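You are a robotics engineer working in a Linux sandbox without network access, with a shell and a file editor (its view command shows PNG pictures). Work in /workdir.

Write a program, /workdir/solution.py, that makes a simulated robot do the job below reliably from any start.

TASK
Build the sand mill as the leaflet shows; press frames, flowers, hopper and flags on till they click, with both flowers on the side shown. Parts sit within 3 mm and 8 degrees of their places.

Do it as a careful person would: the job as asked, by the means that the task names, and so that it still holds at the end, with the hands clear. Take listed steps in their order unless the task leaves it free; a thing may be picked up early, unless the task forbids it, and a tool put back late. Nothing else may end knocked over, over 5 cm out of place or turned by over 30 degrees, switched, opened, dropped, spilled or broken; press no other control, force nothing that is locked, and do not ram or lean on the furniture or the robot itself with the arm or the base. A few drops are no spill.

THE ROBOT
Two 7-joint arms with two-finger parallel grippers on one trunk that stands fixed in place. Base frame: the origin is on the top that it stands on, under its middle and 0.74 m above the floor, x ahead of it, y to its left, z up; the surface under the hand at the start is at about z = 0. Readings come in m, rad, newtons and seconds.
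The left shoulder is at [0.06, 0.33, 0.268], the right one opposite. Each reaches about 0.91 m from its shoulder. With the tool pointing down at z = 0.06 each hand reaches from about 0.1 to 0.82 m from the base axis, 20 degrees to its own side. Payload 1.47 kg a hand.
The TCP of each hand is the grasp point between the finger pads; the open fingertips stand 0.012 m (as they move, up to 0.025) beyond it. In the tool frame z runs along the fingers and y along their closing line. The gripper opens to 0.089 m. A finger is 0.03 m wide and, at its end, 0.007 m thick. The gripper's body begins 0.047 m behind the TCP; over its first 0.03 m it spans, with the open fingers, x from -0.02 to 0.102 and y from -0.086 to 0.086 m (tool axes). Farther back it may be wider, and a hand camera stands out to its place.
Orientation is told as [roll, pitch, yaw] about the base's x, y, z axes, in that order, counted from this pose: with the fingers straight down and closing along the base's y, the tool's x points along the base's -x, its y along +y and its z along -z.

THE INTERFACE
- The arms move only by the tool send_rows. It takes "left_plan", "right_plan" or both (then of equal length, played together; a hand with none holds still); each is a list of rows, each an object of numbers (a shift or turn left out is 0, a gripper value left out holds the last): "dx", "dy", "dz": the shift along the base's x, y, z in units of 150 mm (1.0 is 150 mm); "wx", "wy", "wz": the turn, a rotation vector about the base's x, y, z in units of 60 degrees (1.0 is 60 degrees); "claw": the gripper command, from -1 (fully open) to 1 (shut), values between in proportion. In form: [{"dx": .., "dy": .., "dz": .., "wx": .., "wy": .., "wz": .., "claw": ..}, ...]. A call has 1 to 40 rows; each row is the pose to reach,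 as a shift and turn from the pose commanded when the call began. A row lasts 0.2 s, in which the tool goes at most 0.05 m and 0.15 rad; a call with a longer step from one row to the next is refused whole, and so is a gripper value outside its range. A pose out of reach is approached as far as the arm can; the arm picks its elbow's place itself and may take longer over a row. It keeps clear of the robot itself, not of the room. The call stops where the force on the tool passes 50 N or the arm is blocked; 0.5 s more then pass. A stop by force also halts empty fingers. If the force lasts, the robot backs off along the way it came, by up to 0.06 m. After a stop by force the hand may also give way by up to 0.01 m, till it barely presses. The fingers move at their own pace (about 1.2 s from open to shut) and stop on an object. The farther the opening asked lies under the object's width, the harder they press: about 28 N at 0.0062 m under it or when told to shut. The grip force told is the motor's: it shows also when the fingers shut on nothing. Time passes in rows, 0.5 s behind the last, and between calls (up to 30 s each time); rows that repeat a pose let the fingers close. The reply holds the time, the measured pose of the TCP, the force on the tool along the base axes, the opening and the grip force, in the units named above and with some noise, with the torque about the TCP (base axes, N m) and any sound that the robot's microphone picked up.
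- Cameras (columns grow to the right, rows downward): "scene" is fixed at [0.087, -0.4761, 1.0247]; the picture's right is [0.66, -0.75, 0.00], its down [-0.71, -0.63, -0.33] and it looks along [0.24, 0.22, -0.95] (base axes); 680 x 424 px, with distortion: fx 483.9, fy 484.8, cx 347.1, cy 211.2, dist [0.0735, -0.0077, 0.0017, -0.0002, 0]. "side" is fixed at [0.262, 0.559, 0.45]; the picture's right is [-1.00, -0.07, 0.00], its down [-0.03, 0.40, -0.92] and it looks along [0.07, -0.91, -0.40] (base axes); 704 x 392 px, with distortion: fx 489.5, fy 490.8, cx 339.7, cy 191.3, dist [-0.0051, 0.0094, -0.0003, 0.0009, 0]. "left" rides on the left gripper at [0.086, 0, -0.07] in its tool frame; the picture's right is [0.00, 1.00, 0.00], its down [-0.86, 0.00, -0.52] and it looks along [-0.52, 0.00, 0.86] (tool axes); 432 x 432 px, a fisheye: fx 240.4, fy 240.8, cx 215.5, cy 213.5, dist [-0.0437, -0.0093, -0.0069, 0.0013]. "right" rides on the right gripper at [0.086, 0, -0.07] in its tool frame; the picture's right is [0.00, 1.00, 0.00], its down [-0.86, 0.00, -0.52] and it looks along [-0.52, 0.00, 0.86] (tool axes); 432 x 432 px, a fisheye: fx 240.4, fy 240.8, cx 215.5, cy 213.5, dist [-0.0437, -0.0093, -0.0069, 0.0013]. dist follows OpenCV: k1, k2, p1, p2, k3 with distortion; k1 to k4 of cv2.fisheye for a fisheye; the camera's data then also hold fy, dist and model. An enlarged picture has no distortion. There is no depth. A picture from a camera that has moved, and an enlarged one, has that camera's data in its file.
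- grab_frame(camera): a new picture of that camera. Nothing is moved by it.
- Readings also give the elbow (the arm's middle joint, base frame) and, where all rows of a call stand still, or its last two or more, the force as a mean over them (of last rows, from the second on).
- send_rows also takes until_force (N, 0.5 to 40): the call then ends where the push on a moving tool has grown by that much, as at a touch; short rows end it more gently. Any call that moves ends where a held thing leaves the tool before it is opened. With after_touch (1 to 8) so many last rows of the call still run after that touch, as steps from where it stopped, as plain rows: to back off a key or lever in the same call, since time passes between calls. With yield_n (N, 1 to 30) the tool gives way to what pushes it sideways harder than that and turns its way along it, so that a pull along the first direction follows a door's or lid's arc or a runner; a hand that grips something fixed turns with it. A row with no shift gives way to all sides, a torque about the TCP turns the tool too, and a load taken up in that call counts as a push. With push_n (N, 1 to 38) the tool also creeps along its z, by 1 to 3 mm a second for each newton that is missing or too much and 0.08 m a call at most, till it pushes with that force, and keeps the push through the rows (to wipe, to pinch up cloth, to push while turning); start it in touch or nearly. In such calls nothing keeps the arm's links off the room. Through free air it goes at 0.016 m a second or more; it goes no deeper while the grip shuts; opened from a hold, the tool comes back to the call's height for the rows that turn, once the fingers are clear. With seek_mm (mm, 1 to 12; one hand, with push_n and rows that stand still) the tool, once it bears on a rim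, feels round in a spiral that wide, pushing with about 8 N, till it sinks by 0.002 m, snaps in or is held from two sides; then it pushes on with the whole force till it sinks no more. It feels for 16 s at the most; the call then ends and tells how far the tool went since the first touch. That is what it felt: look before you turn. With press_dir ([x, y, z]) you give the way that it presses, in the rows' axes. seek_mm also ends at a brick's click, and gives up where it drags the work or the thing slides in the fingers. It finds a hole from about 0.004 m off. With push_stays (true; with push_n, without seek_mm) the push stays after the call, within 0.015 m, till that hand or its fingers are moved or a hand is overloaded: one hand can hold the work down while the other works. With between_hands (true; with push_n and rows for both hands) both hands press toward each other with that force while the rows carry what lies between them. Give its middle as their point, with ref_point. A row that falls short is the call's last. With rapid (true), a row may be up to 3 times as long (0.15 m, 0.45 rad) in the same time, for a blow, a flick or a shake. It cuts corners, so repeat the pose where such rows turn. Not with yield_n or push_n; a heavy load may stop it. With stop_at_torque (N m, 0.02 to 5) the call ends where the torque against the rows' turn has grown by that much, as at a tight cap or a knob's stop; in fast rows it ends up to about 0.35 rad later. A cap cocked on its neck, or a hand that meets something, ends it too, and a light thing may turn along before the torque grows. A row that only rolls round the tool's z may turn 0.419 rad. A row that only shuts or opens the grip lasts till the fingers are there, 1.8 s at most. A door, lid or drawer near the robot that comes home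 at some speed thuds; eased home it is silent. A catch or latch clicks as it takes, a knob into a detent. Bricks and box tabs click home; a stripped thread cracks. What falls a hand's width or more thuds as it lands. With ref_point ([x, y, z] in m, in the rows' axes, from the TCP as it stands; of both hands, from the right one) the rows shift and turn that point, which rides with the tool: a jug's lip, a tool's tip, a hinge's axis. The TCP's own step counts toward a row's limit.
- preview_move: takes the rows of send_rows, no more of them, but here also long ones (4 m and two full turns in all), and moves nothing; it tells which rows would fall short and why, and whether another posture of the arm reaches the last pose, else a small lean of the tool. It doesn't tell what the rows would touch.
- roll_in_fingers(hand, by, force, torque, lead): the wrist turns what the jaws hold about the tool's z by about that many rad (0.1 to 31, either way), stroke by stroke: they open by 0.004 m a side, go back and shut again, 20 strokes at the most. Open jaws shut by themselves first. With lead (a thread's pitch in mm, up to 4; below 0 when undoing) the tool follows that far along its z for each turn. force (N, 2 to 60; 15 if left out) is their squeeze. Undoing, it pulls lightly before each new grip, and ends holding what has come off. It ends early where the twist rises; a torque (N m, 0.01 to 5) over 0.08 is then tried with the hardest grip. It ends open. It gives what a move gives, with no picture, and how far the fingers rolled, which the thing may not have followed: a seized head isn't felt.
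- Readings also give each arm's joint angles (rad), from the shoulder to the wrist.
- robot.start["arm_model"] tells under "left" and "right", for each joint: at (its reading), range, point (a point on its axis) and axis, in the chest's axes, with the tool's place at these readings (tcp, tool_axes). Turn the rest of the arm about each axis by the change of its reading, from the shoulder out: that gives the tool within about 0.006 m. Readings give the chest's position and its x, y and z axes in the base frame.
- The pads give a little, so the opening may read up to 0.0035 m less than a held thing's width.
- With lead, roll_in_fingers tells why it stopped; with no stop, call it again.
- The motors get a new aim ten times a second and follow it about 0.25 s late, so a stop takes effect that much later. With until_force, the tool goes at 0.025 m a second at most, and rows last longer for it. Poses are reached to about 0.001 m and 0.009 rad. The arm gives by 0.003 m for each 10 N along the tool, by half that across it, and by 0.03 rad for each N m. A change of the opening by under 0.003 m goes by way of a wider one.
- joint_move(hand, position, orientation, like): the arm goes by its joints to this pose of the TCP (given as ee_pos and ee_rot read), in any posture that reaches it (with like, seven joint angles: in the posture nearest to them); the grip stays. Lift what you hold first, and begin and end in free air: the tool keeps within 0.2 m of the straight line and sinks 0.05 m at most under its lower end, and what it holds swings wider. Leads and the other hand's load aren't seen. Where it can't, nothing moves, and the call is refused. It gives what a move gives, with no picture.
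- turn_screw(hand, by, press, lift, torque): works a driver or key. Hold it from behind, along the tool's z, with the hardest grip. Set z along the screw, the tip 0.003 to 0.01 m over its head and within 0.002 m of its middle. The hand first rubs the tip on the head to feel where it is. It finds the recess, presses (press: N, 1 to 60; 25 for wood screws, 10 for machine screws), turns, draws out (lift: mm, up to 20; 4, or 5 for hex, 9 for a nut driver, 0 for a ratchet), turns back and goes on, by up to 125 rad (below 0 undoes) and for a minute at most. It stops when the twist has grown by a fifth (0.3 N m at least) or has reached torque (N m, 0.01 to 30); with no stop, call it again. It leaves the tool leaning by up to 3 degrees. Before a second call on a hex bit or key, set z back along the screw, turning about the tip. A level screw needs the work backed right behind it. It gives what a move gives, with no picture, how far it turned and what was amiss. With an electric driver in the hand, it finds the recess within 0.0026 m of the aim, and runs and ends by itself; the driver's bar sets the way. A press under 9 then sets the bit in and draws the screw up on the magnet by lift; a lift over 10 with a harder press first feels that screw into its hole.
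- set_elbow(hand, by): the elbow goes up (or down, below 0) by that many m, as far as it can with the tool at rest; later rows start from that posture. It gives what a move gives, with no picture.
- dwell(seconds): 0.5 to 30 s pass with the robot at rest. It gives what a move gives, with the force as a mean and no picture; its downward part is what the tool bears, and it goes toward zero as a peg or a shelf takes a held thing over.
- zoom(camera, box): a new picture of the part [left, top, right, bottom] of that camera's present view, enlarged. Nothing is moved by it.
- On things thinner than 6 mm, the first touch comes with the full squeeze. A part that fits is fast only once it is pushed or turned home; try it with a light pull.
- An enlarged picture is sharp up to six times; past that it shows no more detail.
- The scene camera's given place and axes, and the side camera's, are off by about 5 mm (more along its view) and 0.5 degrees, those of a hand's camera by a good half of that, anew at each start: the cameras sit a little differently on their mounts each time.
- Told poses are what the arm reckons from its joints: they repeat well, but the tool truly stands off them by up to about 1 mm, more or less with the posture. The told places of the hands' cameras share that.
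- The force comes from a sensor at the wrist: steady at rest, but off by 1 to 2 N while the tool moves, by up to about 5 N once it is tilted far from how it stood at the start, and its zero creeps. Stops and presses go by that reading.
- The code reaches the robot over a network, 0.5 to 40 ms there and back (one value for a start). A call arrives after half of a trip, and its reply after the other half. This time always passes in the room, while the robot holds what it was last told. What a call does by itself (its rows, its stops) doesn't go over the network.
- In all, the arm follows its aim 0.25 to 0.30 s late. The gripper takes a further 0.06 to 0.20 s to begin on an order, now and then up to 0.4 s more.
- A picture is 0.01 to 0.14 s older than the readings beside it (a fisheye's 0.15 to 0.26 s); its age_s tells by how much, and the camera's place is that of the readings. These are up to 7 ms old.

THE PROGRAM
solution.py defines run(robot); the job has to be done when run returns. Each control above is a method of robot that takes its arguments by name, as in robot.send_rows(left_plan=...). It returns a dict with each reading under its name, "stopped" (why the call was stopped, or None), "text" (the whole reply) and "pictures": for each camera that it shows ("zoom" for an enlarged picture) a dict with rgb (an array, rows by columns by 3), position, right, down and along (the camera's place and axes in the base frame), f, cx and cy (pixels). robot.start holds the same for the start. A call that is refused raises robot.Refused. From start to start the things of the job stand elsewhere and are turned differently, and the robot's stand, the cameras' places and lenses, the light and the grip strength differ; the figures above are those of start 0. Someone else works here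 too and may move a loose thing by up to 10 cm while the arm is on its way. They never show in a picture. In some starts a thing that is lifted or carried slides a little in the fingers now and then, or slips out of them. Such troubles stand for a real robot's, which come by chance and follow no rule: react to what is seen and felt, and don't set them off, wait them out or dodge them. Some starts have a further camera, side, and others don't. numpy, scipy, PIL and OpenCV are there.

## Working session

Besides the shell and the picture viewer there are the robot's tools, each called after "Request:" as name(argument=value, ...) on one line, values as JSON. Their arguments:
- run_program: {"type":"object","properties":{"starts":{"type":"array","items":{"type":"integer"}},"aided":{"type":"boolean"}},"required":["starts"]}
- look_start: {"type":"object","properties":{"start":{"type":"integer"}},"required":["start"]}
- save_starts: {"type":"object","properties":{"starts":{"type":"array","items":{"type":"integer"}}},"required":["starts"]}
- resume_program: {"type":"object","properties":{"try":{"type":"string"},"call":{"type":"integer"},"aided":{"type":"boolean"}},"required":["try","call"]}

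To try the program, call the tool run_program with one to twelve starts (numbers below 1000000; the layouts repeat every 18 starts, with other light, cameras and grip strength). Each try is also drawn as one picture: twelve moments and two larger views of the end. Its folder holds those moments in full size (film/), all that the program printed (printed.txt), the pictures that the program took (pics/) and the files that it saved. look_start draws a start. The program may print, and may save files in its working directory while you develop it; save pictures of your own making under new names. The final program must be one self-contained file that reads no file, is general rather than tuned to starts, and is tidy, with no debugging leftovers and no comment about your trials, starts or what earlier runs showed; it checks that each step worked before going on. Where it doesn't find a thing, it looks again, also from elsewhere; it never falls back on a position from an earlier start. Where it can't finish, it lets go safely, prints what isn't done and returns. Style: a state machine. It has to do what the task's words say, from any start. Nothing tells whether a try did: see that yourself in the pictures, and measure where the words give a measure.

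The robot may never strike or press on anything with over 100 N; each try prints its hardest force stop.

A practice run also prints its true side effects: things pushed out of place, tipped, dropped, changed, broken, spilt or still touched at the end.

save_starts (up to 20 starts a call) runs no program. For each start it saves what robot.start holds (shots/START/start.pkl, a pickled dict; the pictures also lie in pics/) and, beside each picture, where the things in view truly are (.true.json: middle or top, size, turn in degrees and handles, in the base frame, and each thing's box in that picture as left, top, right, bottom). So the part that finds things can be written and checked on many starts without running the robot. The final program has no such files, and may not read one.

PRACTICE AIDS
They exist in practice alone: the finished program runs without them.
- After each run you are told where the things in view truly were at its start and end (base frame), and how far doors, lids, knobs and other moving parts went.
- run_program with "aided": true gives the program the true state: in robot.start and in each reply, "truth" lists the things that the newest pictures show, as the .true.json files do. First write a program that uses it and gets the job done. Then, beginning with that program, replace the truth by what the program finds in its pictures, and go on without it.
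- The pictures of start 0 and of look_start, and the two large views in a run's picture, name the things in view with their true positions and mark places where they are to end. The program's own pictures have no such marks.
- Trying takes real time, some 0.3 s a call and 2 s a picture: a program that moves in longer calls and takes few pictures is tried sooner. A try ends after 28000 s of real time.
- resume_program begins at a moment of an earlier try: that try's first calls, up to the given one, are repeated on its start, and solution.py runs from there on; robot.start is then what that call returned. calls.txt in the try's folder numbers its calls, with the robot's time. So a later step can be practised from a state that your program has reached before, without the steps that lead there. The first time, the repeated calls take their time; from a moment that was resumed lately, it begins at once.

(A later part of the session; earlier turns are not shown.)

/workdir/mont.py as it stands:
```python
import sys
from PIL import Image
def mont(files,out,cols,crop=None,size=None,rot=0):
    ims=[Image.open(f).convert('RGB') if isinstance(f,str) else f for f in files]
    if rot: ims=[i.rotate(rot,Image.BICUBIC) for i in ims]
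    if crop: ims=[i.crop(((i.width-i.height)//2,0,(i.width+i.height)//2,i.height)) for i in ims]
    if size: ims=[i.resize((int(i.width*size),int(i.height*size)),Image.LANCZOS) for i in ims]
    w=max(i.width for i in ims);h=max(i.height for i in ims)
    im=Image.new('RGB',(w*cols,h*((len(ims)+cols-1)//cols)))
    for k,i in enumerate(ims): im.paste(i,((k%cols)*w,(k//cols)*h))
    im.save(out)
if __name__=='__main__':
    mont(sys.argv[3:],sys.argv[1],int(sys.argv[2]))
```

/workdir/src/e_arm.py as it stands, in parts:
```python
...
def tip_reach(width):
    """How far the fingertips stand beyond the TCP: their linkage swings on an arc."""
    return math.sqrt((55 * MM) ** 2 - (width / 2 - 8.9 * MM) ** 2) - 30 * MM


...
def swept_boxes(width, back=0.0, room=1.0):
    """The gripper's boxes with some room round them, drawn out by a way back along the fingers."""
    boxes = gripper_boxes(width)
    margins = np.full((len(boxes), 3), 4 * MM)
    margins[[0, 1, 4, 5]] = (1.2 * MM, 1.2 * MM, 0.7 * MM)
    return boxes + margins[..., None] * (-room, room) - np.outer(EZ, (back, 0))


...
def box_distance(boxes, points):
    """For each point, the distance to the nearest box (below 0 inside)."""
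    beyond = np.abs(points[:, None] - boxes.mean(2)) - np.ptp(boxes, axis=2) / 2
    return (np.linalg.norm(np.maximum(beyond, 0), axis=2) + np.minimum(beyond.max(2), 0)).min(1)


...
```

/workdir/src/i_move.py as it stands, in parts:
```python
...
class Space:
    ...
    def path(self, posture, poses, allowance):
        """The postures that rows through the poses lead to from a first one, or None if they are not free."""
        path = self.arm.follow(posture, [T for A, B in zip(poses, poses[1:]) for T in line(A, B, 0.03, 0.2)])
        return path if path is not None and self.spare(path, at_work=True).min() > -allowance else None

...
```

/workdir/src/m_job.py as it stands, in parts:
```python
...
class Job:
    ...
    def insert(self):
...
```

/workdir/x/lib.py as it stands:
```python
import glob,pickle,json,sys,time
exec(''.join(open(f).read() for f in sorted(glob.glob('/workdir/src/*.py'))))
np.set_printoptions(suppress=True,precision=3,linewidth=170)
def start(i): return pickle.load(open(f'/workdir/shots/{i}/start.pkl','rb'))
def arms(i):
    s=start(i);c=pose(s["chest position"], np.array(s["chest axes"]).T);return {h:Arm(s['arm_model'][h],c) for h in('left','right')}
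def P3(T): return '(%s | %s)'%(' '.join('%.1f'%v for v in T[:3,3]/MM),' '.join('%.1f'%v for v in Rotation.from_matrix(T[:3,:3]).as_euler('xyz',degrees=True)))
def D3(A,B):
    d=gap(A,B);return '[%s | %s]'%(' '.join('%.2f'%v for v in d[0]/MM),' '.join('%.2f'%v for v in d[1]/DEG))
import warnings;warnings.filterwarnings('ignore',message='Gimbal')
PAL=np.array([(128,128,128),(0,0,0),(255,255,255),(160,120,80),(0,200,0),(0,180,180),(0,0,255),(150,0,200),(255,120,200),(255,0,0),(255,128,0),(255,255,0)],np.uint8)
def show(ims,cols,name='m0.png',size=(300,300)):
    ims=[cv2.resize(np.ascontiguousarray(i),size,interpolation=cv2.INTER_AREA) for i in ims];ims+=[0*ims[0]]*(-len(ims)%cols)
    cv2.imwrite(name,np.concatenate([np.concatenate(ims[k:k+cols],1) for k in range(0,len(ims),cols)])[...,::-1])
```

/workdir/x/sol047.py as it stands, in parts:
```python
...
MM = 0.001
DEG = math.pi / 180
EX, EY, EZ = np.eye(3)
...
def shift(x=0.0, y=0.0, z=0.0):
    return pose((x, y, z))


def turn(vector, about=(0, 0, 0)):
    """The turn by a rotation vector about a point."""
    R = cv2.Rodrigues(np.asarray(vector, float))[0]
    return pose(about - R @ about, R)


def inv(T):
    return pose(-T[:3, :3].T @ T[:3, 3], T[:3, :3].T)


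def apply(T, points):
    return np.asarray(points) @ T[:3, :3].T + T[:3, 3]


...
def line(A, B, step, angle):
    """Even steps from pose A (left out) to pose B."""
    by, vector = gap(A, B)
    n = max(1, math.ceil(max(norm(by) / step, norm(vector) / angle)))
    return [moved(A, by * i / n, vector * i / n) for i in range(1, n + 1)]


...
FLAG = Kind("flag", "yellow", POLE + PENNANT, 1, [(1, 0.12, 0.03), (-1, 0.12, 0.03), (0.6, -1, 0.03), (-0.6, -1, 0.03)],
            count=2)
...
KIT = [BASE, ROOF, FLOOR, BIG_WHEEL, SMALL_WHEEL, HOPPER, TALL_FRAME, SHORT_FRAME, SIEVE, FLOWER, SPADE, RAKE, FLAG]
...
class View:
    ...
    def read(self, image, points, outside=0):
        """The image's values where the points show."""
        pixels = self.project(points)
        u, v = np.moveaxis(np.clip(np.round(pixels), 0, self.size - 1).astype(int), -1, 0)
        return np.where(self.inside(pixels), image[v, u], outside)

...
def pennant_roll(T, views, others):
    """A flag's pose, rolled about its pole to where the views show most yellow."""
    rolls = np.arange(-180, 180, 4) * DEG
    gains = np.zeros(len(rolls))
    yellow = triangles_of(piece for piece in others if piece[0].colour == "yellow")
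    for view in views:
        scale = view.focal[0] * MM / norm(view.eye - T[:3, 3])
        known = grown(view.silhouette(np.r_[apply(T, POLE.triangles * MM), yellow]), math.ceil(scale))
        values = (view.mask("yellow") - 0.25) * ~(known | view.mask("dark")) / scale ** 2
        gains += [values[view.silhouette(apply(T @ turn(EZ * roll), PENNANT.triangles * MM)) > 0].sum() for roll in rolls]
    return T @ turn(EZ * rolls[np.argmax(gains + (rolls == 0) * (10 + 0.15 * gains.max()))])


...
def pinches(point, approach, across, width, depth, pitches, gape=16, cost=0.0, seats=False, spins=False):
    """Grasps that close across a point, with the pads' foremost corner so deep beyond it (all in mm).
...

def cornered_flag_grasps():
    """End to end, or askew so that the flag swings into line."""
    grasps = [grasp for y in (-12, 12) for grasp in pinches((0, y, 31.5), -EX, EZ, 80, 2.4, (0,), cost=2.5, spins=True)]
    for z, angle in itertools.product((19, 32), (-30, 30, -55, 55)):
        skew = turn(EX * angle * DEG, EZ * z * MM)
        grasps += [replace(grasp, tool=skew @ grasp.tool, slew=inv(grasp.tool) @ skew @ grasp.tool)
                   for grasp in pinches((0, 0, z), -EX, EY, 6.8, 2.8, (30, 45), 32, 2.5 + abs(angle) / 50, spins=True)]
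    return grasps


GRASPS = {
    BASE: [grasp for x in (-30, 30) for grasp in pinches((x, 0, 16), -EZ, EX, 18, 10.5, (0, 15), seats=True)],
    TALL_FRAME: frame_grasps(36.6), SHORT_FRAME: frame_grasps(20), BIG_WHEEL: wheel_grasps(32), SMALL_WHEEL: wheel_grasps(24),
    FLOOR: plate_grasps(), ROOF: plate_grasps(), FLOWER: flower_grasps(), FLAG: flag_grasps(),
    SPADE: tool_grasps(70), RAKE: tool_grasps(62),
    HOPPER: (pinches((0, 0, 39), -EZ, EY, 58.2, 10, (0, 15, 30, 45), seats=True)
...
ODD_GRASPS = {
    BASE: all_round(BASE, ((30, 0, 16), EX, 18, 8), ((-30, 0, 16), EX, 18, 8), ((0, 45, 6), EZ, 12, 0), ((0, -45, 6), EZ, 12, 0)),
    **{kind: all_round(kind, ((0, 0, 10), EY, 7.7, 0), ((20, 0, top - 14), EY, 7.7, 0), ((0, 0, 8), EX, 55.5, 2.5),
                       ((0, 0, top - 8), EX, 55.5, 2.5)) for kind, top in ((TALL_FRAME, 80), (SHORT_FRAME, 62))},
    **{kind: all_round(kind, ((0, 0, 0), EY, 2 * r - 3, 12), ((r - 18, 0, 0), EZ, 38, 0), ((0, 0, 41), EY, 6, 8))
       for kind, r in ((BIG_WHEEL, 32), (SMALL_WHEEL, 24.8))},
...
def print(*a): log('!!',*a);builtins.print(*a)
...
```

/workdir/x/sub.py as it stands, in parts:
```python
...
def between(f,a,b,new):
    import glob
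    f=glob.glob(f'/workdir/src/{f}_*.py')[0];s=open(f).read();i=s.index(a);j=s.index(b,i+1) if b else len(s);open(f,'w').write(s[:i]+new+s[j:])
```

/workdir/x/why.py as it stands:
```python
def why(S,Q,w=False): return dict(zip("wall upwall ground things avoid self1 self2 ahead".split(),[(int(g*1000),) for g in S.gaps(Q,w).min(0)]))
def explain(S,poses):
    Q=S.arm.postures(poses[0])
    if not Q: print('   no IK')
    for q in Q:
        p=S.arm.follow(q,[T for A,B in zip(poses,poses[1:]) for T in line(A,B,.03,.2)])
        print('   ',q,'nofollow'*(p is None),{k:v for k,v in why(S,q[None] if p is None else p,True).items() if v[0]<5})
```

Request:
run_program(starts=[110,118,122], aided=true)

```text
start 110: the program ran to its end; ended at 272 s after 156 calls; force stops 0; side effects: none; picture: runs/048_start110/film.png
truly, at the start (base frame, m): green mill base middle [0.257, 0.012, 0.014], turned 3.0 degrees; white mill floor middle [0.108, -0.07, 0.008], turned -113.0 degrees; purple mill roof middle [0.308, -0.175, 0.008], turned -117.0 degrees; yellow mill wheel middle [0.215, 0.161, 0.031], turned 160.0 degrees; orange mill wheel middle [0.195, 0.294, 0.023], turned 180.0 degrees; red toy spade middle [0.34, -0.312, 0.053], turned -90.0 degrees; blue toy rake middle [0.34, -0.378, 0.048], turned -90.0 degrees; white sieve middle [0.401, -0.039, 0.014], turned -159.0 degrees; tall blue frame middle [0.345, 0.29, 0.055], turned -90.0 degrees; short teal frame middle [0.345, 0.24, 0.046], turned -90.0 degrees; tall blue frame middle [0.345, 0.19, 0.055], turned -90.0 degrees; short teal frame middle [0.345, 0.14, 0.046], turned -90.0 degrees; pink flower middle [0.22, -0.312, 0.03], turned -90.0 degrees; yellow flag middle [0.157, -0.413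, 0.004], turned -8.0 degrees; pink flower middle [0.29, -0.362, 0.03], turned -78.0 degrees; yellow flag middle [0.487, -0.331, 0.004], turned 18.0 degrees
truly, at the end (base frame, m): green mill base middle [0.257, 0.012, 0.014], turned 3.0 degrees; white mill floor middle [0.108, -0.07, 0.008], turned -113.0 degrees; purple mill roof middle [0.308, -0.175, 0.008], turned -117.0 degrees; yellow mill wheel middle [0.215, 0.161, 0.031], turned 160.0 degrees; orange mill wheel middle [0.195, 0.294, 0.023], turned 180.0 degrees; red toy spade middle [0.34, -0.312, 0.053], turned -90.0 degrees; blue toy rake middle [0.34, -0.378, 0.048], turned -90.0 degrees; white sieve middle [0.401, -0.039, 0.014], turned -159.0 degrees; tall blue frame middle [0.345, 0.29, 0.055], turned -90.0 degrees; short teal frame middle [0.345, 0.24, 0.046], turned -90.0 degrees; tall blue frame middle [0.345, 0.19, 0.055], turned -90.0 degrees; short teal frame middle [0.345, 0.14, 0.046], turned -90.0 degrees; pink flower middle [0.261, -0.128, 0.008], turned -180.0 degrees; yellow flag middle [0.154, -0.414, 0.004], turned -8.0 degrees; pink flower middle [0.29, -0.362, 0.03], turned -78.0 degrees; yellow flag middle [0.487, -0.331, 0.004], turned 18.0 degrees
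PICK_UP: the fingers met something on their way to the flag
PICK_UP: the fingers met something on their way to the flag
PICK_UP: the fingers met something on their way to the flag
PICK_UP: the fingers met something on their way to the flag
PICK_UP: the fingers met something on their way to the flag
PICK_UP: the fingers met something on their way to the flag
Not done: the base is not in its place
Not done: the blue frame is not in its place
Not done: the blue frame is not in its place
Not done: the yellow wheel is not in its place
Not done: the floor is not in its place
Not done: the teal frame is not in its place
Not done: the teal frame is not in its place
Not done: the orange wheel is not in its place
Not done: the roof is not in its place
Not done: the flower is not in its place
Not done: the flower is not in its place
Not done: the hopper is not in its place
Not done: the rake is not in its place
Not done: the spade is not in its place
Not done: the flag is not in its place
Not done: the flag is not in its place
Not done: the sieve is not in its place

start 118: the program ran to its end; ended at 332 s after 200 calls; force stops 0; side effects: none; picture: runs/048_start118/film.png
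truly, at the start (base frame, m): green mill base middle [0.168, 0.019, 0.014], turned -3.0 degrees; white mill floor middle [0.095, -0.129, 0.008], turned 95.0 degrees; purple mill roof middle [0.316, -0.105, 0.008], turned 117.0 degrees; yellow mill wheel middle [0.197, 0.138, 0.031], turned 179.0 degrees; orange mill wheel middle [0.175, 0.32, 0.023], turned 175.0 degrees; red toy spade middle [0.29, -0.312, 0.053], turned -90.0 degrees; blue toy rake middle [0.29, -0.378, 0.048], turned -90.0 degrees; white sieve middle [0.306, 0.006, 0.014], turned -138.0 degrees; tall blue frame middle [0.295, 0.29, 0.055], turned -90.0 degrees; short teal frame middle [0.295, 0.24, 0.046], turned -90.0 degrees; tall blue frame middle [0.295, 0.19, 0.055], turned -90.0 degrees; short teal frame middle [0.295, 0.14, 0.046], turned -90.0 degrees; pink flower middle [0.195, -0.319, 0.03], turned -92.0 degrees; yellow flag middle [0.355, -0.452, 0.004], turned -85.0 degrees; pink flower middle [0.17, -0.378, 0.03], turned -90.0 degrees; yellow flag middle [0.09, -0.201, 0.013], turned -135.0 degrees
truly, at the end (base frame, m): green mill base middle [0.168, 0.019, 0.014], turned -3.0 degrees; white mill floor middle [0.095, -0.129, 0.008], turned 95.0 degrees; purple mill roof middle [0.316, -0.105, 0.008], turned 117.0 degrees; yellow mill wheel middle [0.197, 0.138, 0.031], turned 179.0 degrees; orange mill wheel middle [0.175, 0.32, 0.023], turned 175.0 degrees; red toy spade middle [0.29, -0.312, 0.053], turned -90.0 degrees; blue toy rake middle [0.29, -0.378, 0.048], turned -90.0 degrees; white sieve middle [0.306, 0.006, 0.014], turned -138.0 degrees; tall blue frame middle [0.295, 0.29, 0.055], turned -90.0 degrees; short teal frame middle [0.295, 0.24, 0.046], turned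 -90.0 degrees; tall blue frame middle [0.295, 0.19, 0.055], turned -90.0 degrees; short teal frame middle [0.295, 0.14, 0.046], turned -90.0 degrees; pink flower middle [0.219, -0.23, 0.008], turned -99.0 degrees; yellow flag middle [0.199, -0.151, 0.004], turned -55.0 degrees; pink flower middle [0.17, -0.378, 0.03], turned -90.0 degrees; yellow flag middle [0.09, -0.201, 0.013], turned -135.0 degrees
PICK_UP: the fingers did not close on the flower
PICK_UP: seen from close by, the flag needs another grasp
PICK_UP: the flower is not where it was expected
PICK_UP: the fingers met something on their way to the flag
PICK_UP: seen from close by, the flag needs another grasp
EXC  1058, in picture
    self.call("dwell", seconds=0.5)
    ~~~~~~~~~^^^^^^^^^^^^^^^^^^^^^^
  File "solution.py", line 2804, in _logged
    if CAP[0]<0 or _time.process_time()>CAP[1]: raise RuntimeError('CAP')
                                                ^^^^^^^^^^^^^^^^^^^^^^^^^
RuntimeError: CAP

start 122: the program ran to its end; ended at 183 s after 111 calls; force stops 0; side effects: none; picture: runs/048_start122/film.png
truly, at the start (base frame, m): green mill base middle [0.225, -0.044, 0.014], turned -56.0 degrees; white mill floor middle [-0.002, -0.116, 0.008], turned 21.0 degrees; purple mill roof middle [0.487, -0.303, 0.008], turned 70.0 degrees; yellow mill wheel middle [0.155, 0.144, 0.031], turned -152.0 degrees; orange mill wheel middle [0.244, 0.307, 0.023], turned 171.0 degrees; red toy spade middle [0.34, -0.312, 0.053], turned -90.0 degrees; blue toy rake middle [0.34, -0.378, 0.048], turned -90.0 degrees; white sieve middle [0.42, 0.03, 0.014], turned 63.0 degrees; tall blue frame middle [0.345, 0.29, 0.055], turned -90.0 degrees; short teal frame middle [0.345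, 0.24, 0.046], turned -90.0 degrees; tall blue frame middle [0.345, 0.19, 0.055], turned -90.0 degrees; short teal frame middle [0.345, 0.14, 0.046], turned -90.0 degrees; pink flower middle [0.27, -0.317, 0.03], turned -81.0 degrees; yellow flag middle [0.515, -0.321, 0.01], turned -105.0 degrees; pink flower middle [0.22, -0.378, 0.03], turned -90.0 degrees; yellow flag middle [0.415, -0.208, 0.017], turned -157.0 degrees
truly, at the end (base frame, m): green mill base middle [0.225, -0.044, 0.014], turned -56.0 degrees; white mill floor middle [-0.002, -0.116, 0.008], turned 21.0 degrees; purple mill roof middle [0.487, -0.303, 0.008], turned 70.0 degrees; yellow mill wheel middle [0.155, 0.144, 0.031], turned -152.0 degrees; orange mill wheel middle [0.244, 0.307, 0.023], turned 171.0 degrees; red toy spade middle [0.34, -0.312, 0.053], turned -90.0 degrees; blue toy rake middle [0.34, -0.378, 0.048], turned -90.0 degrees; white sieve middle [0.42, 0.03, 0.014], turned 63.0 degrees; tall blue frame middle [0.345, 0.29, 0.055], turned -90.0 degrees; short teal frame middle [0.345, 0.24, 0.046], turned -90.0 degrees; tall blue frame middle [0.345, 0.19, 0.055], turned -90.0 degrees; short teal frame middle [0.345, 0.14, 0.046], turned -90.0 degrees; pink flower middle [0.27, -0.317, 0.03], turned -81.0 degrees; yellow flag middle [0.515, -0.321, 0.01], turned -105.0 degrees; pink flower middle [0.299, -0.211, 0.008], turned 180.0 degrees; yellow flag middle [0.415, -0.208, 0.017], turned -157.0 degrees
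EXC File "solution.py", line 2890, in g
    return f(self)
  File "solution.py", line 2579, in plan
    self.errand = next_errand(self.world, self.hands)
                  ~~~~~~~~~~~^^^^^^^^^^^^^^^^^^^^^^^^
  File "solution.py", line 2920, in next_errand
    raise RuntimeError('end')
RuntimeError: end
```

```bash
cd /workdir; for r in 110 118 122; do echo "--- $r"; grep -n '^!!\|^== .*PICK\|tight\|no errand\|posture\|  fit' runs/048_start$r/out.txt | grep -v "Not done" | cut -c1-190; done
```

```text
--- 110
42:tight False
43:== 63 PICK_UP clicks 0 hopper left seat None  (173.8 -237.2 -0.1 | -0.0 -0.0 23.4) lean 0 cost 0.4
47:  fit1 hopper s 0.78 c 0.97 n 448 v2 (172.7 -236.0 -0.2 | 0.0 -0.0 23.1) moved [-1.1 1.1 -0.2 | 0.0 -0.0 -0.3]
59:  fit2 hopper s 0.77 c 0.89 n 399 v2 (180.0 -168.4 -0.3 | 0.0 -0.0 -111.9) moved [-0.1 -0.2 -0.3 | -0.0 0.0 -0.5]
61:tight False
62:== 82 PICK_UP clicks 0 flower left seat None  (219.9 -312.7 21.9 | -0.0 0.0 29.9) lean 0 cost 0.2
65:  fit3 flower s 0.84 c 0.98 n 215 v2 (219.9 -311.8 22.0 | -0.0 -0.0 30.0) moved [0.0 0.9 -0.0 | -0.0 -0.0 0.1]
77:  fit4 flower s 0.82 c 0.92 n 216 v2 (260.4 -127.8 -0.1 | -0.0 -0.0 -59.9) moved [0.3 0.5 -0.1 | -0.0 -0.0 -0.0]
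79:tight True
80:== 100 PICK_UP clicks 0 flag left seat None  (171.5 -442.2 5.8 | -116.9 86.3 -15.4) lean 45 cost 6.5
84:  fit5 flag s 0.82 c 0.99 n 235 v2 (172.9 -441.7 5.7 | -132.2 88.1 -30.8) moved [1.4 0.5 -0.1 | 0.0 1.9 -0.2]
87:!! PICK_UP: the fingers met something on their way to the flag
91:tight True
92:== 109 PICK_UP clicks 0 flag left seat None  (172.9 -441.7 5.7 | -132.2 88.1 -30.8) lean 45 cost 7.3
95:  fit6 flag s 0.82 c 0.97 n 240 v2 (172.7 -441.7 6.5 | -167.0 88.1 -65.6) moved [-0.2 -0.0 0.8 | -0.8 0.8 0.0]
98:!! PICK_UP: the fingers met something on their way to the flag
102:tight True
103:== 117 PICK_UP clicks 0 flag left seat None  (172.7 -441.7 6.5 | -167.0 88.1 -65.6) lean 46 cost 8.3
106:  fit7 flag s 0.82 c 0.96 n 243 v2 (172.1 -440.6 6.1 | 179.0 88.3 -79.8) moved [-0.5 1.1 -0.5 | 0.0 0.5 -0.3]
109:!! PICK_UP: the fingers met something on their way to the flag
113:tight True
114:== 125 PICK_UP clicks 0 flag left seat None  (172.1 -440.6 6.1 | 179.0 88.3 -79.8) lean 46 cost 9.2
117:  fit8 flag s 0.80 c 0.99 n 241 v2 (171.3 -442.2 6.3 | -153.1 87.9 -51.9) moved [-0.8 -1.6 0.2 | 0.0 -1.0 0.0]
120:!! PICK_UP: the fingers met something on their way to the flag
124:tight True
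125:== 133 PICK_UP clicks 0 flag right seat None  (171.3 -442.2 6.3 | -153.1 87.9 -51.9) lean 46 cost 10.3
131:  fit9 flag s 0.83 c 0.94 n 146 v2 (170.2 -442.6 7.3 | 127.8 87.2 -131.4) moved [-1.1 -0.3 1.1 | -0.4 3.2 -0.4]
134:!! PICK_UP: the fingers met something on their way to the flag
138:tight True
139:== 144 PICK_UP clicks 0 flag right seat None  (170.2 -442.6 7.3 | 127.8 87.2 -131.4) lean 46 cost 11.0
142:  fit10 flag s 0.84 c 0.96 n 147 v2 (169.8 -442.3 7.8 | 174.8 87.9 -84.3) moved [-0.3 0.3 0.5 | 0.0 -2.1 0.1]
145:!! PICK_UP: the fingers met something on their way to the flag
--- 118
43:no errand flower
44:tight False
45:== 68 PICK_UP clicks 0 flower left seat None  (194.1 -320.1 22.0 | 0.0 0.0 27.9) lean 20 cost 0.6
51:  fit1 flower s 0.59 c 0.87 n 342 v2 (196.5 -319.3 21.9 | 0.0 -0.0 28.1) moved [2.3 0.8 -0.1 | 0.0 -0.0 0.2]
56:!! PICK_UP: the fingers did not close on the flower
60:no errand flower
61:tight True
62:== 81 PICK_UP clicks 0 flag left seat None  (108.2 -228.2 5.7 | -91.8 34.9 44.7) lean 45 cost 4.8
68:  fit2 flag s 0.73 c 0.89 n 269 v2 (108.0 -229.2 4.9 | 91.8 -34.1 -134.7) moved [-0.2 -1.1 -0.8 | -129.0 124.4 -4.7]
69:!! PICK_UP: seen from close by, the flag needs another grasp
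73:no errand flower
74:tight True
75:== 90 PICK_UP clicks 0 flag right seat None  (329.4 -476.2 5.7 | -140.7 87.8 -116.7) lean 31 cost 4.9
78:  fit3 flag s 0.84 c 0.98 n 163 v1 (332.7 -473.5 6.1 | -109.3 82.3 -85.3) moved [3.3 2.8 0.4 | -5.7 -1.6 0.0]
92:  fit4 flag s 0.81 c 0.90 n 324 v2 (190.7 -180.8 5.9 | -105.0 82.4 -50.5) moved [1.4 0.5 0.2 | -0.5 -0.2 0.3]
94:no errand flower
95:tight False
96:== 109 PICK_UP clicks 0 flower left seat None  (196.5 -319.3 21.9 | 0.0 -0.0 28.1) lean 19 cost 2.0
103:  fit5 flower s 0.04 c 0.00 n 405 v2 (190.9 -324.8 22.1 | 0.0 0.0 27.3) moved [-5.6 -5.5 0.1 | 0.0 0.0 -0.9]
104:!! PICK_UP: the flower is not where it was expected
134:no errand flower
135:tight True
136:== 154 PICK_UP clicks 0 flag left seat None  (108.0 -229.2 4.9 | 91.8 -34.1 -134.7) lean 20 cost 6.0
142:  fit6 flag s 0.84 c 0.79 n 348 v2 (110.7 -228.9 5.0 | 92.5 -30.6 -134.8) moved [2.7 0.4 0.1 | 2.1 -2.9 0.2]
145:!! PICK_UP: the fingers met something on their way to the flag
149:no errand flower
150:tight False
151:== 165 PICK_UP clicks 0 flower left seat None  (219.0 -373.0 22.0 | -0.1 0.0 21.1) lean 20 cost 1.2
157:  fit7 flower s 0.80 c 0.91 n 213 v2 (221.8 -371.2 21.8 | 0.0 -0.0 21.2) moved [2.9 1.8 -0.2 | 0.0 -0.0 0.1]
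170:  fit8 flower s 0.80 c 0.94 n 206 v2 (220.2 -230.5 -0.1 | 0.0 -0.0 21.4) moved [-0.4 -0.3 -0.1 | 0.0 -0.0 0.1]
172:no errand flower
173:tight True
174:== 187 PICK_UP clicks 0 flag left seat None  (110.7 -228.9 5.0 | 92.5 -30.6 -134.8) lean 21 cost 6.5
181:  fit9 flag s 0.73 c 0.89 n 350 v2 (110.3 -227.4 5.4 | -91.6 22.3 45.3) moved [-0.3 1.5 -0.2 | -123.7 118.5 -4.4]
182:!! PICK_UP: seen from close by, the flag needs another grasp
186:no errand flower
187:tight True
188:== 197 PICK_UP clicks 0 flag left seat None  (110.3 -227.4 5.4 | -91.6 22.3 45.3) lean 45 cost 6.6
--- 122
43:tight True
44:== 64 PICK_UP clicks 0 hopper left seat None  (238.1 -467.0 -0.2 | 0.0 -0.0 16.1) lean 29 cost 1.5
50:  fit1 hopper s 0.77 c 0.76 n 352 v1 (240.3 -467.4 -0.2 | 0.0 -0.0 15.5) moved [2.2 -0.4 -0.2 | 0.0 -0.0 -0.7]
64:  fit2 hopper s 0.77 c 0.74 n 355 v2 (199.8 -210.1 -0.2 | 0.0 0.0 -74.0) moved [-0.0 -0.0 -0.2 | 0.0 -0.0 -0.3]
66:tight False
67:== 86 PICK_UP clicks 0 flower left seat None  (220.0 -377.8 22.0 | -0.0 0.0 29.9) lean 20 cost 1.8
71:  fit3 flower s 0.80 c 0.89 n 391 v2 (221.5 -377.3 22.0 | -0.0 0.0 29.9) moved [1.4 0.5 0.0 | -0.0 -0.0 0.0]
84:  fit4 flower s 0.80 c 0.98 n 262 v2 (300.4 -211.0 -0.0 | 0.0 0.0 -60.2) moved [0.2 -0.3 -0.0 | 0.0 0.0 -0.5]
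88:posture [ 0.26 -0.24 -0.03  2.92  1.63  1.19 -2.66] [[ 333.81  592.96  146.39 1000.    167.4    16.65  232.94  192.41]]
90:posture [ 0.38 -0.08  0.1   2.84  1.9   1.11 -2.75]
93:!! no room to work for the left hand
```

```bash
cd /workdir && sed -n '80,90p;125,137p' runs/048_start110/out.txt | cut -c1-260; echo; sed -n '45,58p;136,147p' runs/048_start118/out.txt | cut -c1-260; python3 mont.py m0.png 2 runs/048_start110/fit005.jpg runs/048_start110/fit009.jpg runs/048_start118/fit002.jpg runs/048_start118/fit006.jpg runs/048_start118/fit009.jpg runs/048_start118/fit001.jpg
```

```text
== 100 PICK_UP clicks 0 flag left seat None  (171.5 -442.2 5.8 | -116.9 86.3 -15.4) lean 45 cost 6.5
   #101 t=167.2 cpu 3.6 send_rows  left (260.1 -128.3 86.8 | -0.1 0.0 120.2) F[0.2, -0.2, 0.4] w39.2/0
   #102 t=168.9 cpu 0.4 joint_move  left (259.2 -235.0 130.6 | 12.0 13.1 106.3) F[-0.2, 0.0, 0.1] w39.2/0 q[1.13 0.41 0.04 1.86 0.34 0.70 -0.38] dq 0.04
   #103 t=171.4 cpu 0.0 joint_move  left (208.8 -378.8 71.6 | -1.6 46.0 45.4) F[-0.3, -0.3, 0.6] w39.2/0 q[1.23 0.89 -0.03 1.35 1.10 0.83 -1.89] dq 0.02
  fit5 flag s 0.82 c 0.99 n 235 v2 (172.9 -441.7 5.7 | -132.2 88.1 -30.8) moved [1.4 0.5 -0.1 | 0.0 1.9 -0.2]
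   #107 t=174.2 cpu 0.7 send_rows  left (200.1 -389.2 56.9 | -1.5 46.0 45.5) F[0.0, -0.1, 1.3] w39.2/0
   #108 t=177.4 cpu 0.0 send_rows until_force=4 left (184.5 -406.1 35.6 | -1.5 46.0 45.5) F[-0.3, -0.1, 1.4] w39.2/0 stopped in row 13 (left hand): the force on the tool changed by as much as was asked; the commanded pose now lies on the row's line, as far alo
!! PICK_UP: the fingers met something on their way to the flag
== 108 RECOVER clicks 0
   #109 t=179.2 cpu 0.0 send_rows  left (208.5 -378.0 71.3 | -1.5 46.0 45.5) F[-0.4, -0.3, 0.7] w39.2/0
== 109 PLAN clicks 0
== 133 PICK_UP clicks 0 flag right seat None  (171.3 -442.2 6.3 | -153.1 87.9 -51.9) lean 46 cost 10.3
   #134 t=229.2 cpu 6.7 send_rows  right (359.9 -180.0 568.4 | 0.2 0.0 -0.2) F[-0.2, 0.0, -0.2] w39.2/0
   #135 t=232.4 cpu 0.2 joint_move  left (336.5 -90.1 303.1 | 36.5 -1.4 156.8) F[-0.2, -0.4, 0.6] w39.2/0 q[0.79 -0.09 -0.04 2.06 0.70 1.06 0.04] dq 0.04
   #136 t=235.3 cpu 0.0 joint_move  left (267.2 195.9 285.3 | 0.0 -18.9 -79.9) F[-0.3, -0.3, 0.2] w39.2/0 q[0.33 -1.02 -0.01 2.69 0.29 1.32 2.02] dq 0.01
   #137 t=241.7 cpu 0.3 joint_move  right (283.1 -345.8 134.2 | 24.3 31.1 87.5) F[-2.1, 0.0, 0.4] w39.2/0 q[-0.20 -0.24 0.46 2.60 -0.26 1.35 2.09] dq 0.03
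   #138 t=243.3 cpu 0.0 joint_move  right (208.3 -378.0 71.4 | -2.3 46.2 44.3) F[-2.1, -0.1, 0.5] w39.2/0 q[-0.27 -0.20 0.55 2.85 -0.34 1.19 2.84] dq 0.04
  fit9 flag s 0.83 c 0.94 n 146 v2 (170.2 -442.6 7.3 | 127.8 87.2 -131.4) moved [-1.1 -0.3 1.1 | -0.4 3.2 -0.4]
   #142 t=246.1 cpu 0.7 send_rows  right (197.9 -389.4 58.7 | -2.2 46.1 44.4) F[-2.4, 0.2, 0.1] w39.2/0
   #143 t=249.4 cpu 0.0 send_rows until_force=4 right (181.9 -407.4 35.2 | -2.1 46.1 44.5) F[-2.4, 0.2, 1.8] w39.2/0 stopped in row 14 (right hand): the force on the tool changed by as much as was asked; the commanded pose now lies on the row's line, as far al
!! PICK_UP: the fingers met something on their way to the flag
== 143 RECOVER clicks 0
   #144 t=251.2 cpu 0.0 send_rows  right (208.2 -378.4 71.7 | -2.3 46.1 44.4) F[-2.2, -0.3, 0.9] w39.2/0
== 144 PLAN clicks 0

== 68 PICK_UP clicks 0 flower left seat None  (194.1 -320.1 22.0 | 0.0 0.0 27.9) lean 20 cost 0.6
   #69 t=77.2 cpu 6.1 send_rows  left (302.1 108.7 371.6 | -0.0 13.0 -69.9) F[0.0, 0.1, 0.0] w52.8/0
   #70 t=78.5 cpu 0.3 joint_move  right (289.5 -278.1 431.7 | 0.2 4.5 65.6) F[0.3, -0.1, 0.1] w88.7/0 q[-0.67 -0.84 0.45 2.01 0.27 1.92 1.73] dq 0.01
   #71 t=79.5 cpu 0.0 joint_move  right (277.5 -219.9 491.1 | -0.3 -3.8 80.3) F[0.3, 0.4, -0.3] w88.7/0 q[-0.42 -0.73 0.36 1.80 0.34 2.01 1.74] dq 0.01
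   #72 t=81.9 cpu 0.3 joint_move  left (310.2 -92.5 228.4 | -15.2 0.3 -107.5) F[0.2, -0.1, -0.1] w52.8/0 q[1.03 0.24 -0.08 1.71 0.18 1.41 2.17] dq 0.03
   #73 t=83.3 cpu 0.0 joint_move  left (220.1 -306.0 107.8 | -0.2 -19.9 -152.1) F[0.5, -0.1, -0.2] w52.8/0 q[1.21 0.73 0.02 1.39 0.40 1.02 1.50] dq 0.01
  fit1 flower s 0.59 c 0.87 n 342 v2 (196.5 -319.3 21.9 | 0.0 -0.0 28.1) moved [2.3 0.8 -0.1 | 0.0 -0.0 0.2]
   #77 t=85.7 cpu 0.4 send_rows  left (215.6 -308.2 89.3 | -0.1 -20.0 -152.0) F[0.2, -0.1, 0.0] w52.8/0
   #78 t=89.0 cpu 0.0 send_rows until_force=4 left (203.1 -314.9 51.9 | -0.1 -20.0 -152.0) F[0.3, -0.2, -0.3] w52.8/0
   #79 t=91.5 cpu 0.0 send_rows  left (204.1 -314.9 51.5 | -0.1 -20.0 -152.0) F[0.2, 0.1, -0.3] w0.0/23
   #80 t=93.4 cpu 0.0 send_rows  left (204.2 -315.4 51.5 | -0.0 -20.0 -152.0) F[0.4, 0.0, -0.2] w52.8/0
!! PICK_UP: the fingers did not close on the flower
== 80 RECOVER clicks 0
   #81 t=95.2 cpu 0.0 send_rows  left (219.9 -306.5 107.8 | -0.1 -19.9 -152.0) F[0.3, -0.1, -0.4] w52.8/0
== 154 PICK_UP clicks 0 flag left seat None  (108.0 -229.2 4.9 | 91.8 -34.1 -134.7) lean 20 cost 6.0
   #155 t=232.4 cpu 9.0 send_rows  left (253.6 63.4 372.4 | -0.1 13.1 -20.1) F[0.3, 0.7, -0.1] w38.8/0
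   #156 t=234.5 cpu 0.4 joint_move  right (331.0 -285.4 390.0 | 13.4 0.2 52.3) F[0.3, -0.1, 0.0] w38.8/0 q[-1.15 -0.78 0.68 1.98 0.50 2.02 1.72] dq 0.04
   #157 t=236.4 cpu 0.0 joint_move  right (407.4 -310.7 414.5 | 0.0 -18.8 105.4) F[0.6, -0.2, 0.3] w38.8/0 q[-1.51 -0.63 0.85 1.77 0.69 2.04 0.73] dq 0.05
   #158 t=238.0 cpu 0.1 joint_move  left (287.4 -76.1 218.0 | 15.7 -6.9 -52.0) F[-0.1, 0.6, -0.1] w38.8/0 q[0.99 -0.03 0.19 2.13 -0.34 1.03 -2.67] dq 0.11
   #159 t=239.5 cpu 0.0 joint_move  left (75.2 -178.6 87.3 | 10.3 -18.1 -102.4) F[0.3, 0.5, -0.2] w38.8/0 q[0.87 0.26 0.64 2.34 -0.79 0.32 -2.71] dq 0.02
  fit6 flag s 0.84 c 0.79 n 348 v2 (110.7 -228.9 5.0 | 92.5 -30.6 -134.8) moved [2.7 0.4 0.1 | 2.1 -2.9 0.2]
   #163 t=242.3 cpu 0.8 send_rows  left (79.3 -184.8 68.3 | 11.0 -18.6 -102.6) F[0.2, 0.7, -0.4] w38.8/0
   #164 t=245.4 cpu 0.0 send_rows until_force=4 left (82.8 -196.9 38.2 | 11.0 -18.6 -102.6) F[0.4, 0.4, 0.0] w38.8/0 stopped in row 13 (left hand): the force on the tool changed by as much as was asked; the commanded pose now lies on the row's line, as far alo
!! PICK_UP: the fingers met something on their way to the flag
== 164 RECOVER clicks 0
   #165 t=247.2 cpu 0.0 send_rows  left (74.7 -178.2 86.7 | 10.5 -18.2 -102.5) F[0.3, 0.6, -0.6] w38.8/0
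```

View /workdir/m0.png

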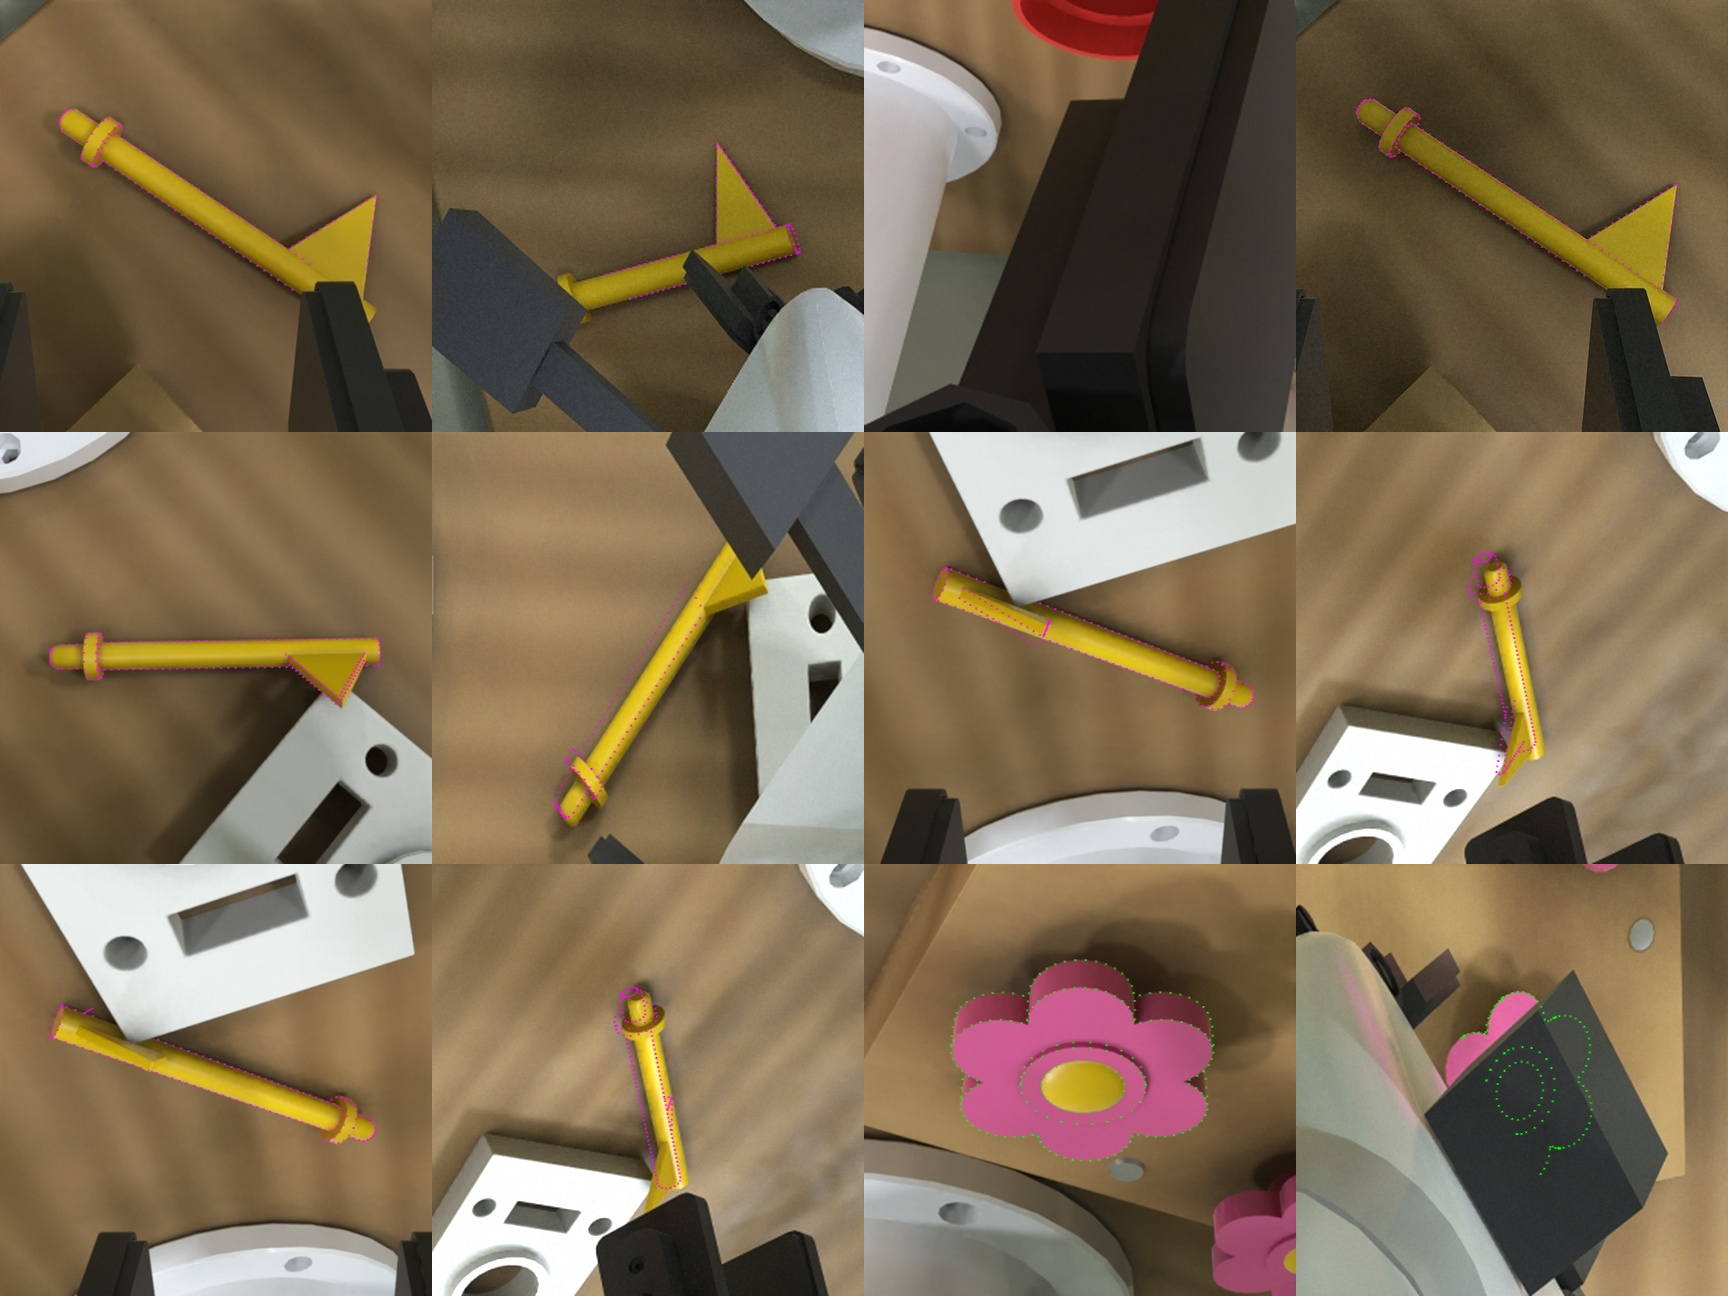

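```bash
cd /workdir && export OMP_NUM_THREADS=1 && python3 - <<'E'
import sys;sys.path.insert(0,'x');from sub import *
between('j','def cornered_flag_grasps','GRASPS = {','''def cornered_flag_grasps():
    """End to end, or askew with the pads' lower corners on either side of the pole, so that the flag swings into line."""
    grasps = [grasp for y in (-12, 12) for grasp in pinches((0, y, 31.5), -EX, EZ, 80, 2.4, (0,), cost=2.5, spins=True)]
    for z, angle in itertools.product((20, 28), (-25, 25, -40, 40, -55, 55)):
        skew = turn(EX * angle * DEG)
        for grasp in pinches((0, 0, 0), -EX, EY, 6.8, 2.8, (30, 45), 32, 2.5 + abs(angle) / 50, spins=True):
            tool = shift(z=14 * MM * grasp.tool[2, 0] * np.sign(grasp.tool[0, 0])) @ grasp.tool
            grasps.append(replace(grasp, tool=shift(z=z * MM) @ skew @ tool, slew=inv(tool) @ skew @ tool))
    return grasps


''')
sub('g','''    gains = np.zeros(len(rolls))
''','''    rolls = rolls[[roll == 0 or apply(T @ turn(EZ * roll), FLAG.corners)[:, 2].min() > -4 * MM for roll in rolls]]
    gains = np.zeros(len(rolls))
''')
E
cat > x/t9.py <<'E'
exec(open('x/ld.py').read())
for k in KIT:
  for nm,G in(('usual',GRASPS),('odd',ODD_GRASPS)):
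    d=[box_distance(swept_boxes(g.opening,.1,0),apply(inv(g.tool),k.skin)).min()*1000 for g in G[k]]
    print(k.name,nm,np.sort(d)[::max(1,len(d)//12)].round(1))
for g in ODD_GRASPS[FLAG][4:12]: print(apply(g.tool,[(s*.015,0,tip_reach(.0068)) for s in(-1,1)]).ravel()*1000)
E
python3 x/t9.py;  timeout 300 python3 x/t8.py 048_start118 187 flower
```

```text
base usual [1.8 1.8 1.8 1.8 2.1 2.1 2.1 2.1 2.1 2.1 2.1 2.1]
base odd [4. 4. 4. 4. 4. 4. 4. 4. 4. 4. 4. 4.]
roof usual [3.5 3.5 8.  8.  8.  8.  8.  8.  8.  8.  8.  8. ]
roof odd [3.1 4.  4.  4.  4.  4.  4.  4.  4.  4.  4.  4.  4.  4. ]
floor usual [3.5 3.5 7.4 8.  8.  8.  8.  8.  8.  8.  8.  8. ]
floor odd [4. 4. 4. 4. 4. 4. 4. 4. 4. 4. 4. 4. 4.]
yellow wheel usual [-3.  -3.   4.6  4.6  5.7  5.7  7.8  7.8]
yellow wheel odd [1.1 1.1 1.5 2.5 2.5 2.5 2.5 2.5 2.5 2.5 3.2 4.  4.  4.1 4.2]
orange wheel usual [-3.4 -3.4  4.6  4.6  5.7  5.7  7.8  7.8]
orange wheel odd [1.1 1.1 3.3 3.3 3.3 3.3 3.3 3.3 3.3 3.9 4.1 4.1]
hopper usual [2.8 5.7 5.7 8.  8.  8.  8.  8.  8.  8.  8.  8.  8. ]
hopper odd [1.1 1.6 4.  4.  4.  4.  4.  4.  4.  4.  4.  4.  4.  4. ]
blue frame usual [8.  8.  8.  8.  9.  9.  9.  9.  9.  9.  9.  9.  9.  9.  9.4 9.4]
blue frame odd [4.  4.  4.  4.  4.  4.  4.  4.  4.  4.  4.  4.  4.  4.5]
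teal frame usual [8.  8.  8.  8.  9.  9.  9.  9.  9.  9.  9.  9.  9.  9.  9.4 9.4]
teal frame odd [2.2 4.  4.  4.  4.  4.  4.  4.  4.  4.  4.  4.  4.  4.7]
sieve usual [7.  7.  7.  7.  7.  7.  7.  7.  7.  7.  8.  8.  8.  8.  8.  8.  8.5 8.5 8.5 8.5]
sieve odd [1.5 1.5 1.6 1.9 4.  4.  4.  4.  4.  4.  4.  4.  4.  4.  4. ]
flower usual [2.4 2.4 2.4 2.4 2.4 2.4 8.  8.  8.  8.  8.  8.  8.  8.  8.  8.  8.  8. ]
flower odd [4. 4. 4. 4. 4. 4. 4. 4. 4. 4. 4. 4.]
spade usual [4.5 4.5 4.5 4.5 4.5 4.5 4.5 4.5 4.5 4.5 4.5 8.3]
spade odd [0.6 2.4 2.4 2.4 2.4 3.7 4.  4.  4.3 4.3 4.3 4.3 4.3 4.3]
rake usual [3.5 4.5 4.5 4.5 4.5 4.5 4.5 4.5 4.5 4.5 4.5 8.3]
rake odd [0.6 2.4 2.4 2.4 2.4 3.5 4.  4.  4.3 4.3 4.3 4.3 4.3 4.3]
flag usual [1.3 1.6 3.6 3.8 3.8 3.8 4.8 4.9 6.1 6.3 7.3 7.3 7.3]
flag odd [ 0.1  0.6  1.5  2.1  3.2  3.9  4.7  5.1  6.1  7.5  9.   9.7 10.5]
[17.706 -8.666  1.415 -3.507  0.299 20.641]
[-3.507  0.299 20.641 17.706 -8.666  1.415]
[ 11.7   -10.614  -2.762  -3.3     0.366  20.785]
[ -3.3     0.366  20.785  11.7   -10.614  -2.762]
[-3.3   -0.366 19.215 11.7   10.614 42.762]
[11.7   10.614 42.762 -3.3   -0.366 19.215]
[-3.507 -0.299 19.359 17.706  8.666 38.585]
[17.706  8.666 38.585 -3.507 -0.299 19.359]
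flower (168.8 -379.4 22.0 | 0.0 0.0 29.7) fitting 54 lift [0.    0.    0.053] wall [-0.168 -0.48 ] [0.64  1.106]
   left (178.2 -374.1 52.3 | 0.0 30.0 29.7) w36 [1.26, 1.0, 0.01, 1.11, 0.61, 1.0, -1.69] [{'avoid': -5}, {'avoid': -5}, {'avoid': -5}]
   left (178.2 -374.1 52.3 | 0.0 30.0 29.7) w36 [1.26, 1.0, 0.01, 1.11, 0.61, 1.0, -1.69] [{'avoid': -5}, {'avoid': -5}, {'avoid': -5}]
   left (178.2 -374.1 52.3 | 0.0 30.0 29.7) w36 [0.94, 1.08, 0.58, 1.14, 0.02, 0.91, -1.42] [{'avoid': -5}, {'avoid': -5}, {'avoid': -5}]
   left (178.2 -374.1 52.3 | 0.0 30.0 29.7) w36 [0.94, 1.08, 0.58, 1.14, 0.02, 0.91, -1.42] [{'avoid': -5}, {'avoid': -5}, {'avoid': -5}]
   left (178.2 -374.1 52.3 | 0.0 30.0 29.7) w36 [0.71, 1.33, 1.11, 1.11, -0.64, 1.01, -1.13] [{'avoid': -5}, {'avoid': -5}, {'avoid': -5}]
   right (178.2 -374.1 52.3 | 0.0 30.0 29.7) w36 [0.03, -0.47, -0.0, 3.06, -0.28, 1.04, 2.85] [{'self1': 1}, {'self1': 1}, {'self1': 1}]
   right (178.2 -374.1 52.3 | 0.0 30.0 29.7) w36 [0.03, -0.47, -0.0, 3.06, -0.28, 1.04, 2.85] [{'self1': 1}, {'self1': 1}, {'self1': 1}]
   right (178.2 -374.1 52.3 | 0.0 30.0 29.7) w36 [-0.64, -0.65, 0.89, 3.06, 0.29, 1.05, 2.43] [{'self1': -15}, {'self1': -15}, {'self1': -15}]
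   right (178.2 -374.1 52.3 | 0.0 30.0 29.7) w36 [-0.64, -0.65, 0.89, 3.06, 0.29, 1.05, 2.43] [{'self1': -15}, {'self1': -15}, {'self1': -15}]
flower (220.2 -230.5 -0.1 | 0.0 -0.0 21.4) fitting 58 lift [0.    0.    0.045] wall [-0.168 -0.48 ] [0.64  1.106]
   left (227.9 -227.5 29.6 | -0.0 -20.0 -158.6) w36 [0.3, 1.09, 1.1, 1.72, -0.74, 0.92, 1.96] [{}, {}, {}]
   left (227.9 -227.5 29.6 | -0.0 -20.0 -158.6) w36 [0.3, 1.09, 1.1, 1.72, -0.74, 0.92, 1.96] [{}, {}, {}]
   left (227.9 -227.5 29.6 | -0.0 -20.0 -158.6) w36 [0.68, 0.75, 0.58, 1.76, -0.05, 0.75, 1.54] [{}, {}, {}]
   left (227.9 -227.5 29.6 | -0.0 -20.0 -158.6) w36 [0.68, 0.75, 0.58, 1.76, -0.05, 0.75, 1.54] [{}, {}, {}]
   left (227.9 -227.5 29.6 | -0.0 -20.0 -158.6) w36 [1.17, 0.65, 0.01, 1.74, 0.48, 0.82, 1.2] [{}, {}, {}]
   right (227.9 -227.5 29.6 | -0.0 -20.0 -158.6) w36 [-0.02, -0.23, 0.58, 2.9, 0.25, 0.8, -0.05] [{}, {}, {}]
   right (227.9 -227.5 29.6 | -0.0 -20.0 -158.6) w36 [-0.02, -0.23, 0.58, 2.9, 0.25, 0.8, -0.05] [{}, {}, {}]
   right (227.9 -227.5 29.6 | -0.0 -20.0 -158.6) w36 [0.51, -0.2, -0.0, 2.9, 0.07, 0.78, 0.08] [{}, {}, {'wall': 0}]
   right (227.9 -227.5 29.6 | -0.0 -20.0 -158.6) w36 [0.51, -0.2, -0.0, 2.9, 0.07, 0.78, 0.08] [{}, {}, {'wall': 0}]
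   right (221.5 -222.3 29.6 | 0.0 -20.0 -98.6) w36 [0.76, -0.26, 0.0, 2.97, -0.31, 0.74, -0.39] [{}, {'wall': -11}, {'wall': -20}]
```

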